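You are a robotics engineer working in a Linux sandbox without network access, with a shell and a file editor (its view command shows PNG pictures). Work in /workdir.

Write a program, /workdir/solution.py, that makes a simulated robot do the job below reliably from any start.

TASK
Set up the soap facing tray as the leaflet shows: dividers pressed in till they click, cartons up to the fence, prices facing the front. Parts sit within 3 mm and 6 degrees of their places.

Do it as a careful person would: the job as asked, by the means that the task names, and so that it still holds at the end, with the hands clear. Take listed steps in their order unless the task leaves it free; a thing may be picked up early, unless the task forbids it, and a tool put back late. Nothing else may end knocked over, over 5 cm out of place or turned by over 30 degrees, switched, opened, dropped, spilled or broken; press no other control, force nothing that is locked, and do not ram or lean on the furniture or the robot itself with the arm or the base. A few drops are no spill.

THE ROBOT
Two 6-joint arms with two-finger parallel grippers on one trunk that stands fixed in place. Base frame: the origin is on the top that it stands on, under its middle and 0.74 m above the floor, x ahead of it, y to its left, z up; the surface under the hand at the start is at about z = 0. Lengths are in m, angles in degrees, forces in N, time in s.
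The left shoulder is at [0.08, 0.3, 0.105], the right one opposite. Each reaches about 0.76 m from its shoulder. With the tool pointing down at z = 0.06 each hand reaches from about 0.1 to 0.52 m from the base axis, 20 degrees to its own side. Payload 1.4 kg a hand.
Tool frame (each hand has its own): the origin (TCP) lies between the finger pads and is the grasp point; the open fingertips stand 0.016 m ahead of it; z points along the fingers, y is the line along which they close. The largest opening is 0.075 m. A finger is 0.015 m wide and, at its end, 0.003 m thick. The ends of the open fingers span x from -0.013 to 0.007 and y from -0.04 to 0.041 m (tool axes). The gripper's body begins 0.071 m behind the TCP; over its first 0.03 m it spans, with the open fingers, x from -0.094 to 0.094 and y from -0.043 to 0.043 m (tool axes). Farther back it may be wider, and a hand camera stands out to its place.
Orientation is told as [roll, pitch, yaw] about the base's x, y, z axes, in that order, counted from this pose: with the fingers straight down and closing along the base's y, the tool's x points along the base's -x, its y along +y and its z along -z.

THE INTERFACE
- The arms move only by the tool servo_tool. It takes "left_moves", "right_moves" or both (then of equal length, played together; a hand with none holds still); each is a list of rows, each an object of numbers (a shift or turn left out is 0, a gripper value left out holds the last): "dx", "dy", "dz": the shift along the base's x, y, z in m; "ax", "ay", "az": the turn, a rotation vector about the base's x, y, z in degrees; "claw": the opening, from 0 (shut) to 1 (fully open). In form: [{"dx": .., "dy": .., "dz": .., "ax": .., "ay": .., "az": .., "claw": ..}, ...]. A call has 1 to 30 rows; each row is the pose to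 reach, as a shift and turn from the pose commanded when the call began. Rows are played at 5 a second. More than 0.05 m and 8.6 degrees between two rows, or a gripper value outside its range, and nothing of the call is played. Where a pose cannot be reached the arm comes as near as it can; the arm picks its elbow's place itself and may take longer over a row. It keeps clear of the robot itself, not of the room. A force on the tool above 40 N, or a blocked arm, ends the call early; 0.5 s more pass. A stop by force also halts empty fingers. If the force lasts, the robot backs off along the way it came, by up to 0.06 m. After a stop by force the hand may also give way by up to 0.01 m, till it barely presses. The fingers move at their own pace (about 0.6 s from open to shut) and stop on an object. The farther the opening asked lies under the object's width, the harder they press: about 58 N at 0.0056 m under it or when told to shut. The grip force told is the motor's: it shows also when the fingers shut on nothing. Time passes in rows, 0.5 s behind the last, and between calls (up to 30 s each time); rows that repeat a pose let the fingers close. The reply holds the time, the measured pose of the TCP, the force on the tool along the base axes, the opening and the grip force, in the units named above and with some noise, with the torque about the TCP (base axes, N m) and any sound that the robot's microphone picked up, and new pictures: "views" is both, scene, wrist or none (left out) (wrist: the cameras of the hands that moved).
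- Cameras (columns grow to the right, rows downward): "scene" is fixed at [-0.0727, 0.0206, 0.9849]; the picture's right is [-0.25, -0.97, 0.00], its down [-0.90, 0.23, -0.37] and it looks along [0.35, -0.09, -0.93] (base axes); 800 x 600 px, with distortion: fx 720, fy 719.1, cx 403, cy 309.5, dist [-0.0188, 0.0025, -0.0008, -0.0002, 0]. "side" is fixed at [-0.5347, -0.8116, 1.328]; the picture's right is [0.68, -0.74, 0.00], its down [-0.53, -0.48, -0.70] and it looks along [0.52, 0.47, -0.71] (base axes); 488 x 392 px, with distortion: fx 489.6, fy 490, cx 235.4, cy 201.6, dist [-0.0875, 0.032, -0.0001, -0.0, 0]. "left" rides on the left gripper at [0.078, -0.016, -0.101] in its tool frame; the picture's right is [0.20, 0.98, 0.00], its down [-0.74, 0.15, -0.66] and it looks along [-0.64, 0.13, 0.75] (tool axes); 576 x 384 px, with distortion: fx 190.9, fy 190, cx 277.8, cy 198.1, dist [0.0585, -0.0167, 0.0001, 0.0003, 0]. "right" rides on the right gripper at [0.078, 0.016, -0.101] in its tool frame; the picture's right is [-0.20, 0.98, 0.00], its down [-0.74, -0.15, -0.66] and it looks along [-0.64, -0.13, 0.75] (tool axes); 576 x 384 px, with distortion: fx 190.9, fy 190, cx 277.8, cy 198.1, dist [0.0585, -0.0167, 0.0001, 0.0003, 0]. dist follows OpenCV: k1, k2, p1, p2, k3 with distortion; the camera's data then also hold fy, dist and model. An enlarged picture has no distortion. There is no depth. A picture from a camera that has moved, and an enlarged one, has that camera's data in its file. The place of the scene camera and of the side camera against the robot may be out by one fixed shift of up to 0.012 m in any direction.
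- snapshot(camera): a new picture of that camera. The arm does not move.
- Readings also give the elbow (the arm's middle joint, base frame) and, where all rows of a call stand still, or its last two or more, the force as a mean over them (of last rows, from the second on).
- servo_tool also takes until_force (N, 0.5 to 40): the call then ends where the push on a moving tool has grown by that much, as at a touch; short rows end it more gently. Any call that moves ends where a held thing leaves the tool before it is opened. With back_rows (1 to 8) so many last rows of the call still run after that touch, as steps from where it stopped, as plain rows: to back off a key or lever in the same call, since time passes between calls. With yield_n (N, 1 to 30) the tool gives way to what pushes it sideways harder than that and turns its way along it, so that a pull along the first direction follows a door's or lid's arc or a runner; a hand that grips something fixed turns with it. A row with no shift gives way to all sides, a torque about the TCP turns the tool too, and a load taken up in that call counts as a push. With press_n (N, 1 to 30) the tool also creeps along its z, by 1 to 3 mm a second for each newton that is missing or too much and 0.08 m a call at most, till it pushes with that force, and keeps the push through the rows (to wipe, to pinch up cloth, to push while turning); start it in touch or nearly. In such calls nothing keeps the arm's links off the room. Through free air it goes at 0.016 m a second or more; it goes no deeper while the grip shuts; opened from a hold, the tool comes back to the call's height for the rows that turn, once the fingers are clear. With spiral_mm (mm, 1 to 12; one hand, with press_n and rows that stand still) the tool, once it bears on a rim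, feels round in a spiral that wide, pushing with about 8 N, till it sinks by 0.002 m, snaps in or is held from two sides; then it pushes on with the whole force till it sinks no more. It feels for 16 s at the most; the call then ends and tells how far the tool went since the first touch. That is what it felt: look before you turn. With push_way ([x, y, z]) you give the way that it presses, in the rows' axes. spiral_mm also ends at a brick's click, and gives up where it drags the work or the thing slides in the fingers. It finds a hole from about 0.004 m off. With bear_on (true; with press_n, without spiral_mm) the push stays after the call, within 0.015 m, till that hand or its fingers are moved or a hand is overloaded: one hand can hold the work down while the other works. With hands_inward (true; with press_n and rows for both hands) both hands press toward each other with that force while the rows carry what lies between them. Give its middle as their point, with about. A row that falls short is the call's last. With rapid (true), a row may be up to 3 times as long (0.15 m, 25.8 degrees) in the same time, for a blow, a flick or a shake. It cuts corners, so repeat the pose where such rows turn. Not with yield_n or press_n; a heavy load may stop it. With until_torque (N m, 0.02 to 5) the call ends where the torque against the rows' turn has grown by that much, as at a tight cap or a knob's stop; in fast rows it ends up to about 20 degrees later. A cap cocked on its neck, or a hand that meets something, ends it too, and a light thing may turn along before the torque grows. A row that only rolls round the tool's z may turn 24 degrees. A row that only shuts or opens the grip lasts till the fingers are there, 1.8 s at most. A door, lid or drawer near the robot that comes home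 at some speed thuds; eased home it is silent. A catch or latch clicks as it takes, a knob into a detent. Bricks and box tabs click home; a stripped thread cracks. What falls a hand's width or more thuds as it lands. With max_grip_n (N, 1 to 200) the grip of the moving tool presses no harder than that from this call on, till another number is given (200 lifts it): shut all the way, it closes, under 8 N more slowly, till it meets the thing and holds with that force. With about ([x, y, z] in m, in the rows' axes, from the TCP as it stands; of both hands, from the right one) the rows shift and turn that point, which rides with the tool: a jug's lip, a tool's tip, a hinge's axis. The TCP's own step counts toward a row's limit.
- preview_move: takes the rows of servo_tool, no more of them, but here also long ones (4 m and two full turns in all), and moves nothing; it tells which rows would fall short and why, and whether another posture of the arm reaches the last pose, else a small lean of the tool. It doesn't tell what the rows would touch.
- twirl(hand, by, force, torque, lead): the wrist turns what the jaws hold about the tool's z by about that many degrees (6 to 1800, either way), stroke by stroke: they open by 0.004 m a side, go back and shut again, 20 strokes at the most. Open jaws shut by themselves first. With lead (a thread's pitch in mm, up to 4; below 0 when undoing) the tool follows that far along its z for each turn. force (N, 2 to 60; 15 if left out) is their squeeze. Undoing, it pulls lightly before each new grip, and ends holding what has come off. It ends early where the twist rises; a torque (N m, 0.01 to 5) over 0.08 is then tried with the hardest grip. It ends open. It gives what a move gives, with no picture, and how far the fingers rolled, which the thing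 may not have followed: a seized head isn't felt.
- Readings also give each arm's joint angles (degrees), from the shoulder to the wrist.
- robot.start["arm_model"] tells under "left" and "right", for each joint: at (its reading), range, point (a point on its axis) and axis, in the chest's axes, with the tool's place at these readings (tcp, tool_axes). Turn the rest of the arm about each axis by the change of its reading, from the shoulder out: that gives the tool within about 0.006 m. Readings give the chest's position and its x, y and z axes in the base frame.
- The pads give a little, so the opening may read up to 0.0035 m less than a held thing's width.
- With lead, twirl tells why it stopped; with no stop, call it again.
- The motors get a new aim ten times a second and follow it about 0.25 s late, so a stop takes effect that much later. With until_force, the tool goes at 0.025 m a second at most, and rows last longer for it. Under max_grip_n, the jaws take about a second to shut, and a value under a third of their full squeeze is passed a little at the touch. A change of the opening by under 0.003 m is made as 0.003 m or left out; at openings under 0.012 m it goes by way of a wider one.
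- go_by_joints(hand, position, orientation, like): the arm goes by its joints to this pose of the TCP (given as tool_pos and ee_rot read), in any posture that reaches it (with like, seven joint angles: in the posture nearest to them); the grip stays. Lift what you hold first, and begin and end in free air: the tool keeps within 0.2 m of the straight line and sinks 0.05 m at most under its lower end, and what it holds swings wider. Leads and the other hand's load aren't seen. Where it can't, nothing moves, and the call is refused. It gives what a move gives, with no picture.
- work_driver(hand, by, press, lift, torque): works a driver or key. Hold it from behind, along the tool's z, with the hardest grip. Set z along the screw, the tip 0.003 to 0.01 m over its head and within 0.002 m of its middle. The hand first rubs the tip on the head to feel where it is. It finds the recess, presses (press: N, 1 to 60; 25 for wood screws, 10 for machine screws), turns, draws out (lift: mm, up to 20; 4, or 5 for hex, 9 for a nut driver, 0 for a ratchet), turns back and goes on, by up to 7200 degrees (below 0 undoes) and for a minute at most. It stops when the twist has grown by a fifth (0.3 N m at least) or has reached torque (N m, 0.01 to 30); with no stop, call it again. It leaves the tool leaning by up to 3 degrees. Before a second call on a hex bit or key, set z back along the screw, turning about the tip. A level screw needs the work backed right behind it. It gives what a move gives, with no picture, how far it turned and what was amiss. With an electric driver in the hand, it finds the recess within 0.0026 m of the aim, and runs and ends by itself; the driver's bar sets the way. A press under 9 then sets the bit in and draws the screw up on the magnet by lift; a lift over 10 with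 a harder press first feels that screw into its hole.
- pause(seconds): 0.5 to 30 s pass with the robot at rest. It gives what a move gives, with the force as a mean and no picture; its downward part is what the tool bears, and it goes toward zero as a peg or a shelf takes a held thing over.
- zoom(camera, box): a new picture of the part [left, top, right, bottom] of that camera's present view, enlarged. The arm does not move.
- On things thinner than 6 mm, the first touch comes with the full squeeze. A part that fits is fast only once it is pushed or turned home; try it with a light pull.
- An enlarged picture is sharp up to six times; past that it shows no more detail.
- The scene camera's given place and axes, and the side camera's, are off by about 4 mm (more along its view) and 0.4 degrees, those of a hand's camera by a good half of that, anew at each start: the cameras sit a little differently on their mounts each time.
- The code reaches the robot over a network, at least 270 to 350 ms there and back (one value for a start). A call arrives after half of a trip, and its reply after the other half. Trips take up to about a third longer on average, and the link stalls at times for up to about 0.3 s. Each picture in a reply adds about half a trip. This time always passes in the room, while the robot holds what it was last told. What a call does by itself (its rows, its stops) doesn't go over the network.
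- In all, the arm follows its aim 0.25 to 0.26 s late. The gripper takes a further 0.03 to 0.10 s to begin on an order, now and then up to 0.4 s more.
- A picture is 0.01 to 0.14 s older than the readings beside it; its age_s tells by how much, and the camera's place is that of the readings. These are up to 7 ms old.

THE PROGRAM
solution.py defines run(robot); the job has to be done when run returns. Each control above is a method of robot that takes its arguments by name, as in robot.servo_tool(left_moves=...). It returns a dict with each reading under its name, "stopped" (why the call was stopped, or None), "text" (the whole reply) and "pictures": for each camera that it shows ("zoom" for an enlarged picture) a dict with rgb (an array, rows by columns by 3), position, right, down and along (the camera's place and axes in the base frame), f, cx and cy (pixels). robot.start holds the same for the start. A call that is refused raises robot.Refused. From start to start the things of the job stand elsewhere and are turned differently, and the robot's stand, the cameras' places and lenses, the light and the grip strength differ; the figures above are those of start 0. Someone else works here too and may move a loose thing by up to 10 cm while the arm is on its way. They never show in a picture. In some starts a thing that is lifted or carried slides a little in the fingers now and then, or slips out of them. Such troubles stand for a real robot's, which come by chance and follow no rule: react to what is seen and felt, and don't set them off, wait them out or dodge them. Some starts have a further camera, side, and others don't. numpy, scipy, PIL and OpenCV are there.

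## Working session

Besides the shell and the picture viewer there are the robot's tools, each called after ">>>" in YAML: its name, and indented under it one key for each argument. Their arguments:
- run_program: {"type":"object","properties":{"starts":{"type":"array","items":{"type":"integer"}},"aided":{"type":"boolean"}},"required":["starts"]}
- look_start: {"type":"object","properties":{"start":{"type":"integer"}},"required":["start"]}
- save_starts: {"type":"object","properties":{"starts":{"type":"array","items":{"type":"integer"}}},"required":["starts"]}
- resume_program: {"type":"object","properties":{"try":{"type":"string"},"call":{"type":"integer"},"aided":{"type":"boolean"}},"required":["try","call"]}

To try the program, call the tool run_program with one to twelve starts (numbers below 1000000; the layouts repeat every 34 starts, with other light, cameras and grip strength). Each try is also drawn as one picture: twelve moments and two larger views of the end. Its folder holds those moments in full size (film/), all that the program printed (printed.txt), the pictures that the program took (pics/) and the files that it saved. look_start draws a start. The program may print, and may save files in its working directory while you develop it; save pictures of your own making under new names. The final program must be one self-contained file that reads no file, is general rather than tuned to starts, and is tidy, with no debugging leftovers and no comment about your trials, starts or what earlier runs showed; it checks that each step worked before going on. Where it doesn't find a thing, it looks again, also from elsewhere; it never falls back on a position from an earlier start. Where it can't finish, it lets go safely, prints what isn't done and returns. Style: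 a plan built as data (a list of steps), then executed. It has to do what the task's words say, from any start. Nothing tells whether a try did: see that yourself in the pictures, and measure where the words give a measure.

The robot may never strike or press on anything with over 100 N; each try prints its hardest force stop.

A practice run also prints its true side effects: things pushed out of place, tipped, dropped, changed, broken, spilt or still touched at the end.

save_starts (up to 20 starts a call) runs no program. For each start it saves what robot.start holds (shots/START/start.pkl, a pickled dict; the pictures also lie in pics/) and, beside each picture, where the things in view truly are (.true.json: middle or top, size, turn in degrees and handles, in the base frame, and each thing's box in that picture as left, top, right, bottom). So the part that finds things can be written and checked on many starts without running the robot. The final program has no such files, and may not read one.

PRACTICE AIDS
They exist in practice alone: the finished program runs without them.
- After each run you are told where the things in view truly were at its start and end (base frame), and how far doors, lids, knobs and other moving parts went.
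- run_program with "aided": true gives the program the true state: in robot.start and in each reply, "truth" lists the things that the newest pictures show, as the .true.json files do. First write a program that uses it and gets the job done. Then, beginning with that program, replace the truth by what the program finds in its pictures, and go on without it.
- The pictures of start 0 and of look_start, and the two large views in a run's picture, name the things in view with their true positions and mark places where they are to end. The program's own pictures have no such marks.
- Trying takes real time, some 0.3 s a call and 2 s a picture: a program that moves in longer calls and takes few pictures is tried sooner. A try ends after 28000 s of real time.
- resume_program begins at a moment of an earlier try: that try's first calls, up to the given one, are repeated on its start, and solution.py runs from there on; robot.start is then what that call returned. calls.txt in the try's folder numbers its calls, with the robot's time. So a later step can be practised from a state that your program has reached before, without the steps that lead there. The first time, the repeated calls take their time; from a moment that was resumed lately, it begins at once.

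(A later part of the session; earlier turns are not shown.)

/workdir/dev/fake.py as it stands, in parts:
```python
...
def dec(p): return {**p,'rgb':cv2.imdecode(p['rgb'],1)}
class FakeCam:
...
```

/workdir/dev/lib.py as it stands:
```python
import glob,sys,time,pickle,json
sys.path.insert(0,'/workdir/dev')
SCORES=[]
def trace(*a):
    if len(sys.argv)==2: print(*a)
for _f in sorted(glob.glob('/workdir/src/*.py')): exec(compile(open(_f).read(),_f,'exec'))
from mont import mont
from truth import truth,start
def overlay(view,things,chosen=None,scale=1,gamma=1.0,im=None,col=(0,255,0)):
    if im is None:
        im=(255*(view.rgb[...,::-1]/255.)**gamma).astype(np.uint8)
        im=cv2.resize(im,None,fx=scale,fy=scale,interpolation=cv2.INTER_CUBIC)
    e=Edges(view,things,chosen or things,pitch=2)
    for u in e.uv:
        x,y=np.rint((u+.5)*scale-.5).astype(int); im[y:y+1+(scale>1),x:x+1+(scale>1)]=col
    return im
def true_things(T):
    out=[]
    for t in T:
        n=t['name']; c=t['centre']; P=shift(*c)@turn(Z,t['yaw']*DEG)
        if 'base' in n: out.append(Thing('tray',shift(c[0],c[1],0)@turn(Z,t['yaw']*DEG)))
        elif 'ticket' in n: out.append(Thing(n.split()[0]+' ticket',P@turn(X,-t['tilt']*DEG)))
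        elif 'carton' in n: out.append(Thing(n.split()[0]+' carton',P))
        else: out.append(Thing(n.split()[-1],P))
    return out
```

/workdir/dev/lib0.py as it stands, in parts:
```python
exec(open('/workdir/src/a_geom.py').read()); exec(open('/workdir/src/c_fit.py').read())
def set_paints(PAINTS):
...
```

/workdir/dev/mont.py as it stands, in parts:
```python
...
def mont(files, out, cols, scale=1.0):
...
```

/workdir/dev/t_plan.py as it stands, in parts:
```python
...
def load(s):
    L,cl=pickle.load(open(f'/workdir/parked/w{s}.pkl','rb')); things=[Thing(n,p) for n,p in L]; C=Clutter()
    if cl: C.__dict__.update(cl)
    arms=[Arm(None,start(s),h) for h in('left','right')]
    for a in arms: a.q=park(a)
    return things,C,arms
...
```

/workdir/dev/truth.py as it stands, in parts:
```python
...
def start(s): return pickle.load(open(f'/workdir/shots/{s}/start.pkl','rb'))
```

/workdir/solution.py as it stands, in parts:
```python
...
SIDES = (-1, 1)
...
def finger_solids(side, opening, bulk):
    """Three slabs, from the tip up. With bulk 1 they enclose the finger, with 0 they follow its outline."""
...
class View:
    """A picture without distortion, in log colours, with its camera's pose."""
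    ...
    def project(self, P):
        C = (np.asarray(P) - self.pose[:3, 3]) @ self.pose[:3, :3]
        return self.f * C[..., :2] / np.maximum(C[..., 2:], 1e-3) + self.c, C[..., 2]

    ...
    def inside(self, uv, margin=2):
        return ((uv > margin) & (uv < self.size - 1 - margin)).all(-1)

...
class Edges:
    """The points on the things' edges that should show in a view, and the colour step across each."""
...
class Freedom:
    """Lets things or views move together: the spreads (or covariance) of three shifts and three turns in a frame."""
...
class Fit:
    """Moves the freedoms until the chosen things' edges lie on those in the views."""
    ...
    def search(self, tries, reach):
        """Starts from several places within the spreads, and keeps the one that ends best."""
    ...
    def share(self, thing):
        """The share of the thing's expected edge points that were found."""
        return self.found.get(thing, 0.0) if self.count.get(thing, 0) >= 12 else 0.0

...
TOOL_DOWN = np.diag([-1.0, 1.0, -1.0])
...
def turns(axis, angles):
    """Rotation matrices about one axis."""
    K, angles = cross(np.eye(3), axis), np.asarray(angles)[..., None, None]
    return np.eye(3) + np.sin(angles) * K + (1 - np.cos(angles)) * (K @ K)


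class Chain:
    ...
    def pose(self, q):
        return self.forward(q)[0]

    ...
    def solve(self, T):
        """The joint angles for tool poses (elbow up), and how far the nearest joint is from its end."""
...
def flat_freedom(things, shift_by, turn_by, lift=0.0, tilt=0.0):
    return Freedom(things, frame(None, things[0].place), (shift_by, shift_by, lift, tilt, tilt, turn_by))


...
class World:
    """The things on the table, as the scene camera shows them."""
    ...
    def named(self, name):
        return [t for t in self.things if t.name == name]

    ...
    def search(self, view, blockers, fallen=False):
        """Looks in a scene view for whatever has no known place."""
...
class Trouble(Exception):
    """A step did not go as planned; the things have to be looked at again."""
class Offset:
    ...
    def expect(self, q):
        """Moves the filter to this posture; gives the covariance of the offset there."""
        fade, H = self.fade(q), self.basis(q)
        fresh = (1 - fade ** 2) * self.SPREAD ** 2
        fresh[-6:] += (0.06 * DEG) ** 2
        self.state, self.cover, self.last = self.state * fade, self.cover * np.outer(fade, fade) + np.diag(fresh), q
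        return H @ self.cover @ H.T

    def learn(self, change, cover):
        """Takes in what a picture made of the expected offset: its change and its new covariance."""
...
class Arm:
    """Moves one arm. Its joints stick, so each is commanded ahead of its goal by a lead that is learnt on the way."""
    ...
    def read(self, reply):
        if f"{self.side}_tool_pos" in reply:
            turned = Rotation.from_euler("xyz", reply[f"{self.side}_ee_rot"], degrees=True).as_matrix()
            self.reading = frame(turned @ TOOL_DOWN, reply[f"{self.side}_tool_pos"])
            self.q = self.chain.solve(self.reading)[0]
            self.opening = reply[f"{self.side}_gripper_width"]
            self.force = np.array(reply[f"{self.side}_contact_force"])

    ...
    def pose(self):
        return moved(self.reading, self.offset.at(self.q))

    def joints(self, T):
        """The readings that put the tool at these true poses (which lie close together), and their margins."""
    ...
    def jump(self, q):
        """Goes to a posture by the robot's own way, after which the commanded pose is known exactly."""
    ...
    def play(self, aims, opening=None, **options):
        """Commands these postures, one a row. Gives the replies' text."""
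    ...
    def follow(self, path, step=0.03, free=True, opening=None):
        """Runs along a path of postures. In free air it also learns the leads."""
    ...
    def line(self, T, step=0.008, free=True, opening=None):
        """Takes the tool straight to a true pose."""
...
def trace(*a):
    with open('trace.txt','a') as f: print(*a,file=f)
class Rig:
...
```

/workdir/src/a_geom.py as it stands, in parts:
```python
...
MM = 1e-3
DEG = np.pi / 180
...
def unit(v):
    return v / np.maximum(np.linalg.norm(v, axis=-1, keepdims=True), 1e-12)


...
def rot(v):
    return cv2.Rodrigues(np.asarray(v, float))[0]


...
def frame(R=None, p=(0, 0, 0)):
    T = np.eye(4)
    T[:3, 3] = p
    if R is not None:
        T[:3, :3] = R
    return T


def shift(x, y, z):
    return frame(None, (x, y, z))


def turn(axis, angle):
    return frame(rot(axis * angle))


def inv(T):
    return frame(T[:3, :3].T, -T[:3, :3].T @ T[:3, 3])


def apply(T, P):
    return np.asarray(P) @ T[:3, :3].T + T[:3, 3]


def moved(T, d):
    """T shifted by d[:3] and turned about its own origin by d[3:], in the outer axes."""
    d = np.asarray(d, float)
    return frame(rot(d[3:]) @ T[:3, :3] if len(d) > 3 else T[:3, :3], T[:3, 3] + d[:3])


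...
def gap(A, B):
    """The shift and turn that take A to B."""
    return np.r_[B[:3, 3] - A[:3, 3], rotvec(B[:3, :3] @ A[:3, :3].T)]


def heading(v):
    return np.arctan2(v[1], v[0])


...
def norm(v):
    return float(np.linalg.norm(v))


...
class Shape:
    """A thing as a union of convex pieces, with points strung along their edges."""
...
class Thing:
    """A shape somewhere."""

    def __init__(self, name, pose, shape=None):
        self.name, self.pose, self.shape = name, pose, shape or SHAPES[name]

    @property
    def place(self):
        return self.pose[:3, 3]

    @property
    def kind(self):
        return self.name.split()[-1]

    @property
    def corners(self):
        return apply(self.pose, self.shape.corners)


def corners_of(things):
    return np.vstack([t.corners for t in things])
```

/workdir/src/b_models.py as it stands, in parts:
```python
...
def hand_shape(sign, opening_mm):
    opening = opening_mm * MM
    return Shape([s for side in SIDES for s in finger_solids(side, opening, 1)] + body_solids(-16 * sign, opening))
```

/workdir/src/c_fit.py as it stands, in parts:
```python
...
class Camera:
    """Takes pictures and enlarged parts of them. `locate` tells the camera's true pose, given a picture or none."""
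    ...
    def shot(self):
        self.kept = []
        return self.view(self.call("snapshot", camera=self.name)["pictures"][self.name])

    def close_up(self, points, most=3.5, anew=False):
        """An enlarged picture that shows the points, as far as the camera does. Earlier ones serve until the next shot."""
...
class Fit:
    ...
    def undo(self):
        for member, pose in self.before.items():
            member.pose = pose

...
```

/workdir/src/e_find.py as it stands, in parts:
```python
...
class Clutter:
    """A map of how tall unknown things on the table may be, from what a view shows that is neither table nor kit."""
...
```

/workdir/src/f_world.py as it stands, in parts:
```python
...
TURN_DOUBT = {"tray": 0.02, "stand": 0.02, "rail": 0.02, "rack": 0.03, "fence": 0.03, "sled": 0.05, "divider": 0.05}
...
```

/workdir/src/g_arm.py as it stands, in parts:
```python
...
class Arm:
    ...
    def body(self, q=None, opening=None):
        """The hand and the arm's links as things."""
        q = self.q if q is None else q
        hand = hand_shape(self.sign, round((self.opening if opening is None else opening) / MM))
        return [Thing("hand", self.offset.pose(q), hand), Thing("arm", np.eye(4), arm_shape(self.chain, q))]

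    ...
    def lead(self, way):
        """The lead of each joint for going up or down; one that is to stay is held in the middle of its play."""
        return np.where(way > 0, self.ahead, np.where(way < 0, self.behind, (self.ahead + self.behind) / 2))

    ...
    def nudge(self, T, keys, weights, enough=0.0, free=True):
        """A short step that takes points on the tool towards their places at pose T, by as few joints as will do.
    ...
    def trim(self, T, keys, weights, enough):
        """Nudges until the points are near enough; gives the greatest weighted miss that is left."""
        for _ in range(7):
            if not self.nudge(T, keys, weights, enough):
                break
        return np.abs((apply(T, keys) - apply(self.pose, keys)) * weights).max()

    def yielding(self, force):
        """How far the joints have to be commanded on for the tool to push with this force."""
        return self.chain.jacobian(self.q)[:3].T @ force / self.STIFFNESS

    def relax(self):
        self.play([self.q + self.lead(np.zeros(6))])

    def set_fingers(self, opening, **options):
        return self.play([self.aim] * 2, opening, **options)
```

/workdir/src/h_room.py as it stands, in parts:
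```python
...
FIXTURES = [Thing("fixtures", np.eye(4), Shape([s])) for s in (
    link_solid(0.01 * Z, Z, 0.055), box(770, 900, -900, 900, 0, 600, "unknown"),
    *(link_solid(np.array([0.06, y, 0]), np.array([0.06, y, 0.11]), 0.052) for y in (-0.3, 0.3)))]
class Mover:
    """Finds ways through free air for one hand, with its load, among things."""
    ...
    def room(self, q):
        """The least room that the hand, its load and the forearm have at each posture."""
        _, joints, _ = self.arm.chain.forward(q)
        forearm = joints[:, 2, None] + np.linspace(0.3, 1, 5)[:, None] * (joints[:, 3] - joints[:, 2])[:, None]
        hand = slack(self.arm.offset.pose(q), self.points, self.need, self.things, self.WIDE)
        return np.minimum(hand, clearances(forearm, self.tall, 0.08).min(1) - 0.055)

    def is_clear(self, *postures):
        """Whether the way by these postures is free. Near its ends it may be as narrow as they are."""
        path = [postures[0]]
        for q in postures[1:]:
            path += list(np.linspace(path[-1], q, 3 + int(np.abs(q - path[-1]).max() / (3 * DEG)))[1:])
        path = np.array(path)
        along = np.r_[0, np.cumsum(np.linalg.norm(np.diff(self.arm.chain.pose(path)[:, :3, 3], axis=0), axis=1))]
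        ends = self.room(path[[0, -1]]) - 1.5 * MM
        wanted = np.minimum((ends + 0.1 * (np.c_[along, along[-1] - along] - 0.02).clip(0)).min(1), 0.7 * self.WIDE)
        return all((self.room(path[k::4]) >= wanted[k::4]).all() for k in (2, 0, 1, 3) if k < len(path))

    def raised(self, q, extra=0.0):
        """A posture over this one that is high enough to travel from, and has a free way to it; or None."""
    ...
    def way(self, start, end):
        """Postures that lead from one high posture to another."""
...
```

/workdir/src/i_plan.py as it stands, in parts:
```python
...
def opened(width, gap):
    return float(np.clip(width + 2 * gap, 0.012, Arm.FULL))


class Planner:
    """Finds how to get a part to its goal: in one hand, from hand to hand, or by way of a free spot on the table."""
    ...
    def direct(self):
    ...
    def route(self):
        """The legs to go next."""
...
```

```bash
cd /workdir; cat > src/k_rig.py <<'E'

# ---------------------------------------------------------------- seeing and getting about

class Rig:
    """The two arms and the cameras, with what they know of the table."""

    GRIP_DOUBT = np.array([1.5 * MM, 0.6 * MM, 1.5 * MM, 1.2 * DEG, 2.5 * DEG, 1.2 * DEG])

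    def __init__(self, robot):
        self.robot, self.world, self.clutter = robot, World(), Clutter()
        self.arms = [Arm(self.call, robot.start, side) for side in ("left", "right")]
        self.scene = Camera(self.call, "scene", robot.start["pictures"]["scene"], lambda view: self.eye.pose)
        self.eye = Thing("eye", self.scene.whole.given, FIXTURES[0].shape)

    def call(self, name, **arguments):
        reply = getattr(self.robot, name)(**arguments)
        logcall(name, arguments, reply)  #DBG
        for arm in self.arms:
            arm.read(reply)
        return reply

    @property
    def tray(self):
        return self.world.named("tray")[0]

    def other(self, arm):
        return self.arms[arm is self.arms[0]]

    def bodies(self):
        """The robot's own parts as things. Loads are brought to where their hands are."""
        for arm in self.arms:
            if arm.load:
                arm.load.pose = arm.pose @ arm.grip
        return [thing for arm in self.arms for thing in arm.body()]

    # -- moving

    def mover(self, arm, opening=None):
        self.bodies()
        things = [t for t in self.world.things if t is not arm.load] + self.other(arm).body()
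        return Mover(arm, things, max(arm.opening, opening or 0), arm.load, arm.grip)

    def swing(self, arm, q, opening=None):
        if np.abs(q - arm.q).max() > 1.5 * DEG or opening is not None:
            arm.follow(np.linspace(arm.q, q, 12), opening=opening)

    def rise(self, arm):
        """Takes the hand up to where it can travel."""
        q = self.mover(arm).raised(arm.q)
        if q is None:
            raise Trouble(f"the {arm.side} hand finds no way up")
        self.swing(arm, q)

    def travel(self, arm, q, opening=None):
        """Goes up and across to a high posture."""
        self.rise(arm)
        for posture in self.mover(arm, opening).way(arm.q, q):
            self.swing(arm, posture, opening)

    def come_over(self, arm, T, opening=None):
        """Travels to high above a pose."""
        q, margin = arm.joints(T)
        q = self.mover(arm, opening).raised(q) if margin > 0 else None
        if q is None:
            raise Trouble(f"the {arm.side} hand cannot come over its goal")
        self.travel(arm, q, opening)

    def come_down(self, arm, T):
        q, margin = arm.joints(T)
        if margin < -DEG or not self.mover(arm).is_clear(arm.q, q, spare=4 * MM):
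            raise Trouble(f"the {arm.side} hand has no free way down")
        self.swing(arm, q)

    def rest_posture(self, arm):
        foot = arm.chain.points[0] * (1, 1, 0)
        return arm.chain.solve(shift(*foot) @ turn(Z, 105 * DEG * arm.sign) @ frame(rot(-30 * DEG * Y) @ TOOL_DOWN, (0.25, 0, 0.25)))

    def park(self, arm):
        if not arm.parked:
            self.travel(arm, self.rest_posture(arm))
            arm.parked = True

    # -- the hand cameras

    def look(self, arm, targets, free=(), doubt=1.0, zoom=2.2):
        """Learns from a hand picture of the targets where the hand, its load and the free things are.

        Gives the fit, or None if the picture does not show them."""
        cover = arm.offset.expect(arm.q)
        self.bodies()
        held = [arm.load] if arm.load else []
        spots = corners_of(held + list(targets))
        near = np.linalg.norm(spots - arm.pose[:3, 3], axis=1)
        spots = spots[near < near.min() + 0.11]
        view = arm.camera.close_up(np.vstack([spots + d for d in (-0.008, 0.008)]), zoom, anew=True)
        bodies, hand = self.bodies(), Thing("hand", arm.pose, hand_shape(arm.sign, round(arm.opening / MM)))
        things = self.world.things + [hand] + self.other(arm).body()
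        marks = [t for t in self.world.things if t not in (*held, *free, self.other(arm).load) and t.name != "leaflet"
                 and view.inside(view.project(t.corners)[0]).mean() > 0.3]
        marks = sorted(marks, key=lambda t: (t not in targets, norm(t.place - hand.place)))[:5]
        freedoms = [flat_freedom([t], 1.2 * MM, 0.5 * TURN_DOUBT.get(t.kind, 0.05), 0.3 * MM) for t in marks if t.name != "tray"]
        freedoms += [Freedom([t], shift(*t.place), doubt * t.doubt) for t in free]
        freedoms += [Freedom(held, hand.pose, doubt * self.GRIP_DOUBT)] if held else []
        freedoms += [Freedom([view, hand] + held, shift(*hand.place), cover)]
        fit = Fit([view], things, marks + held + list(free), freedoms, tries=10)
        seen = all(fit.share(t) > 0.4 for t in held + list(free)) and (not targets or fit.share(*targets) > 0.4)
        loglook(self, arm, view, things, fit, seen)  #DBG
        if not seen:
            fit.undo()
            return None
        for t in marks:
            t.pose = fit.before.get(t, t.pose)
        arm.offset.learn(hand.pose, fit.doubt(freedoms[-1]))
        if held:
            arm.grip = inv(hand.pose) @ arm.load.pose
        return fit

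    def must_see(self, arm, targets, free=()):
        """Looks, and once more with wider doubts if it has to."""
        fit = self.look(arm, targets, free) or self.look(arm, targets, free, doubt=3.5, zoom=1.5)
        if not fit:
            raise Trouble(f"the {arm.side} camera does not show the {(arm.load or targets[0]).name} where it should be")
        return fit

    def fit_mount(self, arm, views):
        """Finds how the camera sits on the hand, from the outline of the open fingers."""
        fingers = Thing("fingers", shift(0, 0, 1), Shape([s for side in SIDES for s in finger_solids(side, arm.opening, 0)]))
        for view in views:
            view.pose = fingers.pose @ arm.given_mount
        fit = Fit(views, [fingers], [fingers], [Freedom(views, views[0].pose, [2 * MM] * 3 + [0.25 * DEG] * 3)], tries=10)
        trace('mount', arm.side, round(fit.share(fingers), 2), np.round(gap(arm.given_mount, inv(fingers.pose) @ views[0].pose) * 1000, 1))  #DBG
        if fit.share(fingers) > 0.3:
            arm.mount = inv(fingers.pose) @ views[0].pose

    # -- the scene camera

    def level(self):
        """Finds the scene camera's height and tilt from the sizes that known things have in its pictures."""
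        views = [view for _, _, view in self.scene.kept]
        things = [t for t in self.world.things if t.name != "leaflet"]
        freedoms = [flat_freedom([t], 0.004, 0.01) for t in things]
        tilt = Freedom(views + [self.eye], shift(*self.tray.place), (0, 0, 0.012, 0.5 * DEG, 0.5 * DEG, 0))
        for _ in range(2):
            Fit(views, self.world.things + self.bodies(), things, freedoms + [tilt], pitch=8, reach=5)
            trace('level', np.round(tilt.change * 1000, 1))  #DBG
            freedoms = [flat_freedom([t], 0.004, 0.01) for t in things]
            tilt = Freedom(views + [self.eye], shift(*self.tray.place), (0, 0, 0.006, 0.3 * DEG, 0.3 * DEG, 0))

    def begin(self):
        """Clears the view, finds the things, and lets each hand camera find its bearings on the tray."""
        tips = {}
        for arm in self.arms:
            arm.jump(arm.chain.solve(moved(arm.pose, (-0.04, 0, 0.09, 0, -25 * DEG, 0))))
            tips[arm] = [arm.camera.close_up(apply(arm.pose, FINGERTIPS), anew=True)]
            self.swing(arm, self.rest_posture(arm))
            arm.parked = True
        self.clutter = Clutter(self.world.search(self.scene, self.scene.shot(), self.bodies()))
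        self.level()
        for arm in self.arms:
            self.fit_mount(arm, tips[arm])
            for ahead, aside, height, lean, roll in ((-0.06, 0.03, 0.2, 25, 0), (-0.05, 0.07, 0.16, 20, 40), (-0.03, 0, 0.15, 25, -35)):
                place = self.tray.place + (ahead, aside * arm.sign, height)
                out = (place - arm.chain.points[0]) * (1, 1, 0)
                place -= unit(out) * max(0, norm(out) - 0.4)
                T = shift(*place) @ turn(Z, heading(out)) @ turn(Y, -lean * DEG) @ turn(Z, roll * DEG) @ frame(TOOL_DOWN)
                self.travel(arm, arm.joints(T)[0])
                self.look(arm, [self.tray], zoom=1.3)
            self.park(arm)


FINGERTIPS = np.array([[x, y, z] for x, z in ((6, 18), (-50, -32), (8, -32)) for y in (-52, 52)]) * MM
E
cat > src/l_skill.py <<'E'

# ---------------------------------------------------------------- handling parts

# For each kind: the grip (N), the height over its seat at which it meets its guides (m), and the aim's tolerance (m).
HANDLING = {"divider": (200, 0.0141, 0.0006), "fence": (40, 0.017, 0.0007), "ticket": (30, 0.0153, 0.0006),
            "sled": (35, 0.004, 0.0004), "carton": (20, 0.0, 0.001)}
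PINCH = np.array([[x, y, z] for x, z in ((0, 14), (-12, -10), (12, -10)) for y in (-15, 15)]) * MM


def box_corners(shape):
    return np.array([[x, y, z] for x in (shape.lo[0], shape.hi[0]) for y in (shape.lo[1], shape.hi[1]) for z in (shape.lo[2], shape.hi[2])])


class Hands(Rig):
    """Takes parts, hands them over and puts them in."""

    def close_on(self, leg):
        arm, part = leg.arm, leg.part
        arm.set_fingers(0.0, max_grip_n=HANDLING[part.kind][0])
        trace('closed', arm.opening, leg.width)  #DBG
        if not leg.width - 0.0045 < arm.opening < leg.width + 0.003:
            arm.set_fingers(opened(leg.width, 0.006))
            raise Trouble(f"the {arm.side} fingers did not close on the {part.name}")
        off = gap(np.eye(4), inv(part.pose @ leg.tool) @ arm.pose)
        arm.load, arm.width, arm.grip = part, leg.width, inv(leg.tool @ moved(np.eye(4), off * (1, 0, 1, 0, 1, 0)))

    def let_go(self, arm):
        self.bodies()
        arm.load = None
        arm.set_fingers(opened(arm.width, Planner.RELEASE), max_grip_n=200)

    def take(self, leg):
        """Picks a part up from where it rests."""
        arm, part = leg.arm, leg.part
        hover = max(leg.rise_in, leg.depth + 0.01)
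        self.park(self.other(arm))
        self.come_over(arm, moved(part.pose @ leg.tool, Z * hover), opened(leg.width, leg.gap))
        self.must_see(arm, [part], [part])
        self.come_down(arm, moved(part.pose @ leg.tool, Z * hover))
        self.must_see(arm, [part], [part])
        tool = part.pose @ leg.tool
        arm.line(moved(tool, Z * (leg.depth + 0.004)))
        arm.trim(moved(tool, Z * (leg.depth + 0.004)), PINCH, np.tile((1, 1, 0.3), (len(PINCH), 1)), 0.0012)
        arm.line(tool, free=False)
        if np.abs(gap(arm.pose, tool)[:3]).max() > 0.0015:
            arm.nudge(tool, PINCH, np.ones_like(PINCH), free=False)
        trace('at grasp', np.round(gap(arm.pose, tool) * 1000, 1))  #DBG
        self.close_on(leg)
        arm.line(moved(arm.pose, Z * leg.rise_in), free=False)
        self.must_see(arm, [])

    def hand_over(self, giving, taking):
        """Passes the part from one hand to the other in the air."""
        giver, taker, part = giving.arm, taking.arm, giving.part
        self.travel(giver, giver.joints(giving.to @ inv(giver.grip))[0])
        self.must_see(giver, [])
        self.travel(taker, taker.joints(part.pose @ taking.tool @ shift(0, 0, -0.05))[0], opened(taking.width, 0.007))
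        for back in (taking.depth + 0.008, 0):
            self.look_across(taker, giver)
            taker.line(part.pose @ taking.tool @ shift(0, 0, -back))
            taker.trim(part.pose @ taking.tool @ shift(0, 0, -back), PINCH, np.ones_like(PINCH), 0.001)
        self.close_on(taking)
        giver.load = None
        giver.set_fingers(opened(giver.width, 0.006), max_grip_n=200)
        giver.line(giver.pose @ shift(0, 0, -0.05))
        self.must_see(taker, [])
        self.park(giver)

    def look_across(self, taker, giver):
        """Lets one hand's camera find the part that the other holds."""
        self.bodies()
        part, cover = giver.load, giver.offset.expect(giver.q)
        part.doubt = np.sqrt(np.diag(cover)) + (0.001, 0.001, 0.001, 0.01, 0.01, 0.01)
        giver.load = None
        try:
            self.must_see(taker, [part], [part])
            giver.offset.learn(part.pose @ inv(giver.grip), cover / 2)
            giver.grip = inv(giver.pose) @ part.pose
        finally:
            giver.load = part

    def aim_load(self, arm, pose, enough):
        """Trims the hand until the lower corners of its load are over their places at this pose."""
        corners = box_corners(arm.load.shape)
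        low = (corners @ pose[2, :3] < 0)[:, None]
        return arm.trim(pose @ inv(arm.grip), apply(arm.grip, corners), np.where(low, 1, 0.3) * (1, 1, 0.4), enough)

    def load_error(self, arm, pose):
        """How far the load's corners are from their places at a pose, in that pose's axes."""
        corners = box_corners(arm.load.shape)
        return apply(inv(pose) @ arm.pose @ arm.grip, corners) - corners

    def lower(self, arm, pose, free=False):
        """Takes the load down a short way, with as little stray sideways as the joints allow."""
        corners = box_corners(arm.load.shape)
        low = (corners @ pose[2, :3] < 0)[:, None]
        arm.nudge(pose @ inv(arm.grip), apply(arm.grip, corners), np.where(low, 1, 0.2) * (1, 1, 0.25), free=free)

    def press(self, arm):
        """Pushes straight down, harder and harder, until it clicks."""
        rest, text = arm.aim, ""
        for before, force in ((0, 14), (14, 24), (24, 33)):
            text = arm.play([rest + arm.yielding(-Z * f) for f in (*np.linspace(before, force, 5)[1:], force)])
            trace('press', force, arm.force, np.round(arm.pose[:3, 3] * 1000, 1), 'click' in text.lower())  #DBG
            if "click" in text.lower():
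                break
        arm.play(np.linspace(arm.aim, arm.q + arm.lead(np.zeros(6)), 4)[1:])
        arm.relax()
        return "click" in text.lower()

    def put_in(self, leg):
        """Brings the load down into its seat on the tray and lets go."""
        arm, part, goal = leg.arm, leg.part, leg.to
        _, entry, enough = HANDLING[part.kind]
        above = lambda height: moved(goal, Z * height + (self.tray.pose[:3, 1] * 0.003 if part.kind == "carton" else 0))
        self.park(self.other(arm))
        self.come_over(arm, above(leg.rise_out) @ inv(arm.grip))
        self.must_see(arm, [self.tray])
        self.come_down(arm, above(leg.rise_out + 0.004) @ inv(arm.grip))
        if part.kind == "carton":
            self.must_see(arm, [self.tray])
            self.aim_load(arm, above(leg.rise_out + 0.004), enough)
        arm.line(above(entry + 0.007) @ inv(arm.grip))
        for _ in range(3):
            self.must_see(arm, [self.tray])
            miss = np.abs(self.load_error(arm, above(entry + 0.004))[::2, :2]).max()
            left = self.aim_load(arm, above(entry + 0.004), enough)
            trace('aim', round(miss * 1000, 1), round(left * 1000, 1))  #DBG
            if miss < 0.003:
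                break
        if part.kind == "carton":
            arm.line(moved(goal, Z * 0.002) @ inv(arm.grip), free=False)
        else:
            self.lower(arm, above(entry - 0.005))
        trace('entered', np.round(gap(goal, arm.pose @ arm.grip) * 1000, 1))  #DBG
        arm.line(moved(goal, -Z * 0.002) @ inv(arm.grip), free=False)
        self.must_see(arm, [self.tray])
        trace('down', np.round(gap(goal, arm.pose @ arm.grip) * 1000, 1), arm.force)  #DBG
        if part.kind == "divider":
            self.press(arm)
        self.let_go(arm)
        part.doubt = np.array([1.5 * MM] * 3 + [1.5 * DEG] * 3)
        arm.line(moved(arm.pose, Z * (leg.depth + 0.012)), free=False)
        self.must_see(arm, [self.tray, part], [part])
        trace('RESULT', part.name, np.round(gap(goal, part.pose) * 1000, 1))  #DBG

    def put_down(self, leg):
        """Sets the load down on a free spot of the table."""
        arm, part = leg.arm, leg.part
        self.come_over(arm, moved(leg.to, Z * leg.rise_out) @ inv(arm.grip))
        self.must_see(arm, [])
        self.come_down(arm, moved(leg.to, Z * leg.rise_out) @ inv(arm.grip))
        self.must_see(arm, [])
        arm.line(moved(leg.to, -Z * 0.003) @ inv(arm.grip), 0.005, free=False)
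        self.let_go(arm)
        part.pose = moved(leg.to, (part.place - leg.to[:3, 3]) * (1, 1, 0))
        arm.line(moved(arm.pose, Z * (leg.depth + 0.012)), free=False)
        self.must_see(arm, [part], [part])
E
python - <<'E'
p='/workdir/src/a_geom.py'; s=open(p).read()
s=s.replace('''    """A shape somewhere."""
''','''    """A shape somewhere, with the doubt about its three shifts and three turns."""

    doubt = np.array([2 * MM, 2 * MM, 0.4 * MM, 1 * DEG, 1 * DEG, 2.5 * DEG])
''')
open(p,'w').write(s)
p='/workdir/src/h_room.py'; s=open(p).read()
s=s.replace("def is_clear(self, *postures):","def is_clear(self, *postures, spare=1.5 * MM):").replace("ends = self.room(path[[0, -1]]) - 1.5 * MM","ends = self.room(path[[0, -1]]) - spare").replace(".min(1), 0.7 * self.WIDE)",".min(1), 0.8 * self.WIDE - spare)")
open(p,'w').write(s)
E
cat > dev/head.py <<'E'
import pickle as _pk, time as _tm, os as _os
SCORES=[]; _N=[0,0]
np.set_printoptions(linewidth=200,suppress=True)
def trace(*a):
    with open('trace.txt','a') as f: print(f'[{_N[0]}]',*a,file=f)
def logcall(name,args,reply):
    _N[0]+=1
    with open('texts.txt','a') as f: print(_N[0],name,{k:(v if not k.endswith('moves') else len(v)) for k,v in args.items()},reply['text'].replace('\n',' | '),file=f)
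    if reply['stopped']: trace('STOPPED',reply['stopped'])
def _overlay(view,things,chosen,im=None,col=(0,255,0)):
    im=view.rgb[...,::-1].copy() if im is None else im
    for u in Edges(view,things,chosen,pitch=3).uv: im[int(round(u[1])),int(round(u[0]))]=col
    return im
def loglook(rig,arm,view,things,fit,seen):
    _os.makedirs('looks',exist_ok=True); cv2.imwrite(f'looks/{_N[0]:04d}.png',_overlay(view,things,fit.chosen))
    k=(1e3,)*3+(57.3,)*3
    trace('look',arm.side,'OK' if seen else 'FAILED',' '.join(f'{t.kind}:{fit.share(t):.2f}/{fit.count.get(t,0)}' for t in fit.chosen),'hand',np.round(fit.freedoms[-1].change*k,1),*(['grip',np.round(fit.freedoms[-2].change*k,1)] if arm.load else ['part',np.round(fit.freedoms[-2].change*k,1)] if len(fit.freedoms)>1 else []))
E
cat > dev/e4.py <<'E'
def run(robot):
    H=Hands(robot); H.begin(); done=[]
    for name,at in [PLAN[k] for k in (0,1,4,7,8,11)]:
        goal=H.tray.pose@shift(*np.array(at)*MM); trace('=====',name,at)
        free=[t for t in H.world.named(name) if t not in done]
        P=min((Planner(H.arms,H.world.things,H.clutter,p,goal,[]) for p in free),key=lambda P:P.direct()[0])
        legs=P.route(); H.take(legs[0])
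        if len(legs)>1: H.hand_over(*legs)
        H.put_in(legs[-1]); done.append(P.part)
    for a in H.arms: H.park(a)
E
cat > build.sh <<'E'
#!/bin/bash
cd /workdir; cat src/*.py dev/head.py $@ > solution.py; python -m py_compile solution.py
E
chmod +x build.sh; ./build.sh dev/e4.py
cd dev; cat > t_mount.py <<'E'
from fake import *
ims=[]
for s in (0,1,2,3,5,7,8,33):
    c=FakeCam(s)
    for h in('left','right'):
        a=Arm(None,c.start,h); p,T,o=c.D[h+'_fingers']; v=View(dec(p)); a.opening=o; trace=print
        Rig.fit_mount(None,a,[v]); f=Thing("fingers", shift(0, 0, 1), Shape([s for side in SIDES for s in finger_solids(side, o, 0)])); ims.append(overlay(v,[f],gamma=.7))
mont(ims[:6],'/workdir/v/a.png',3,.9)
E
python t_mount.py
```

```text
(no output)
```

View /workdir/v/a.png

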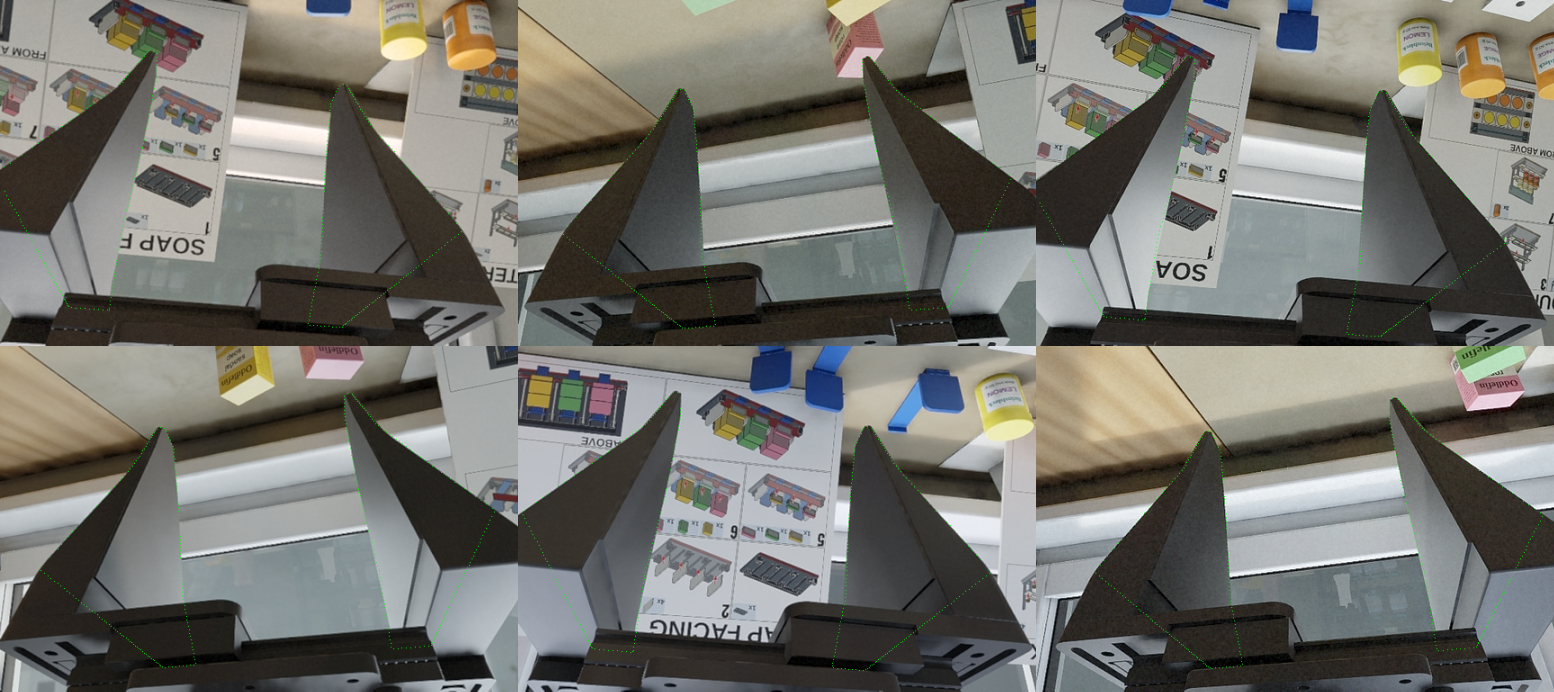

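```bash
cd /workdir; ls; ls src dev runs; wc -l src/*.py dev/*.py; cat build.sh; cat dev/head.py; cat dev/e4.py
```

```text
__pycache__
build.sh
dev
parked
pics
runs
shots
solution.py
src
start0
v
dev:
base0.py
cad.py
cad2.py
cad3.py
cad_all.py
cad_finger.py
cad_tray.py
colstat.py
e0.py
e1.py
e2.py
e3.py
e4.py
exp.py
fake.py
head.py
lg.py
lib.py
lib0.py
mont.py
ortho.py
plot.py
t_ctl.py
t_dbg.py
t_find.py
t_maps.py
t_mount.py
t_plan.py
t_tones.py
truth.py
worlds.py

runs:
003_start0
004_start0
005_start10
005_start11
005_start4
005_start7
006_start0
007_start4
008_start3
009_start3
010_start0
010_start1
010_start2
011_start10
011_start13
011_start15
011_start25
011_start3
011_start33
011_start4
011_start5
011_start6
011_start7
011_start8

src:
a_geom.py
b_models.py
c_fit.py
d_kin.py
e_find.py
f_world.py
g_arm.py
h_room.py
i_plan.py
j_job0.py
k_rig.py
l_skill.py
   159 src/a_geom.py
   108 src/b_models.py
   319 src/c_fit.py
    94 src/d_kin.py
   189 src/e_find.py
   125 src/f_world.py
   224 src/g_arm.py
   122 src/h_room.py
   227 src/i_plan.py
     9 src/j_job0.py
   171 src/k_rig.py
   158 src/l_skill.py
    29 dev/base0.py
   125 dev/cad.py
    32 dev/cad2.py
    18 dev/cad3.py
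    44 dev/cad_all.py
    36 dev/cad_finger.py
    22 dev/cad_tray.py
    23 dev/colstat.py
     8 dev/e0.py
    24 dev/e1.py
    17 dev/e2.py
    15 dev/e3.py
    10 dev/e4.py
    35 dev/exp.py
    18 dev/fake.py
    17 dev/head.py
     4 dev/lg.py
    25 dev/lib.py
    13 dev/lib0.py
    12 dev/mont.py
    12 dev/ortho.py
    11 dev/plot.py
    10 dev/t_ctl.py
    13 dev/t_dbg.py
    29 dev/t_find.py
     9 dev/t_maps.py
     8 dev/t_mount.py
    25 dev/t_plan.py
    18 dev/t_tones.py
     8 dev/truth.py
    17 dev/worlds.py
  2592 total
#!/bin/bash
cd /workdir; cat src/*.py dev/head.py $@ > solution.py; python -m py_compile solution.py
import pickle as _pk, time as _tm, os as _os
SCORES=[]; _N=[0,0]
np.set_printoptions(linewidth=200,suppress=True)
def trace(*a):
    with open('trace.txt','a') as f: print(f'[{_N[0]}]',*a,file=f)
def logcall(name,args,reply):
    _N[0]+=1
    with open('texts.txt','a') as f: print(_N[0],name,{k:(v if not k.endswith('moves') else len(v)) for k,v in args.items()},reply['text'].replace('\n',' | '),file=f)
    if reply['stopped']: trace('STOPPED',reply['stopped'])
def _overlay(view,things,chosen,im=None,col=(0,255,0)):
    im=view.rgb[...,::-1].copy() if im is None else im
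    for u in Edges(view,things,chosen,pitch=3).uv: im[int(round(u[1])),int(round(u[0]))]=col
    return im
def loglook(rig,arm,view,things,fit,seen):
    _os.makedirs('looks',exist_ok=True); cv2.imwrite(f'looks/{_N[0]:04d}.png',_overlay(view,things,fit.chosen))
    k=(1e3,)*3+(57.3,)*3
    trace('look',arm.side,'OK' if seen else 'FAILED',' '.join(f'{t.kind}:{fit.share(t):.2f}/{fit.count.get(t,0)}' for t in fit.chosen),'hand',np.round(fit.freedoms[-1].change*k,1),*(['grip',np.round(fit.freedoms[-2].change*k,1)] if arm.load else ['part',np.round(fit.freedoms[-2].change*k,1)] if len(fit.freedoms)>1 else []))
def run(robot):
    H=Hands(robot); H.begin(); done=[]
    for name,at in [PLAN[k] for k in (0,1,4,7,8,11)]:
        goal=H.tray.pose@shift(*np.array(at)*MM); trace('=====',name,at)
        free=[t for t in H.world.named(name) if t not in done]
        P=min((Planner(H.arms,H.world.things,H.clutter,p,goal,[]) for p in free),key=lambda P:P.direct()[0])
        legs=P.route(); H.take(legs[0])
        if len(legs)>1: H.hand_over(*legs)
        H.put_in(legs[-1]); done.append(P.part)
    for a in H.arms: H.park(a)
```

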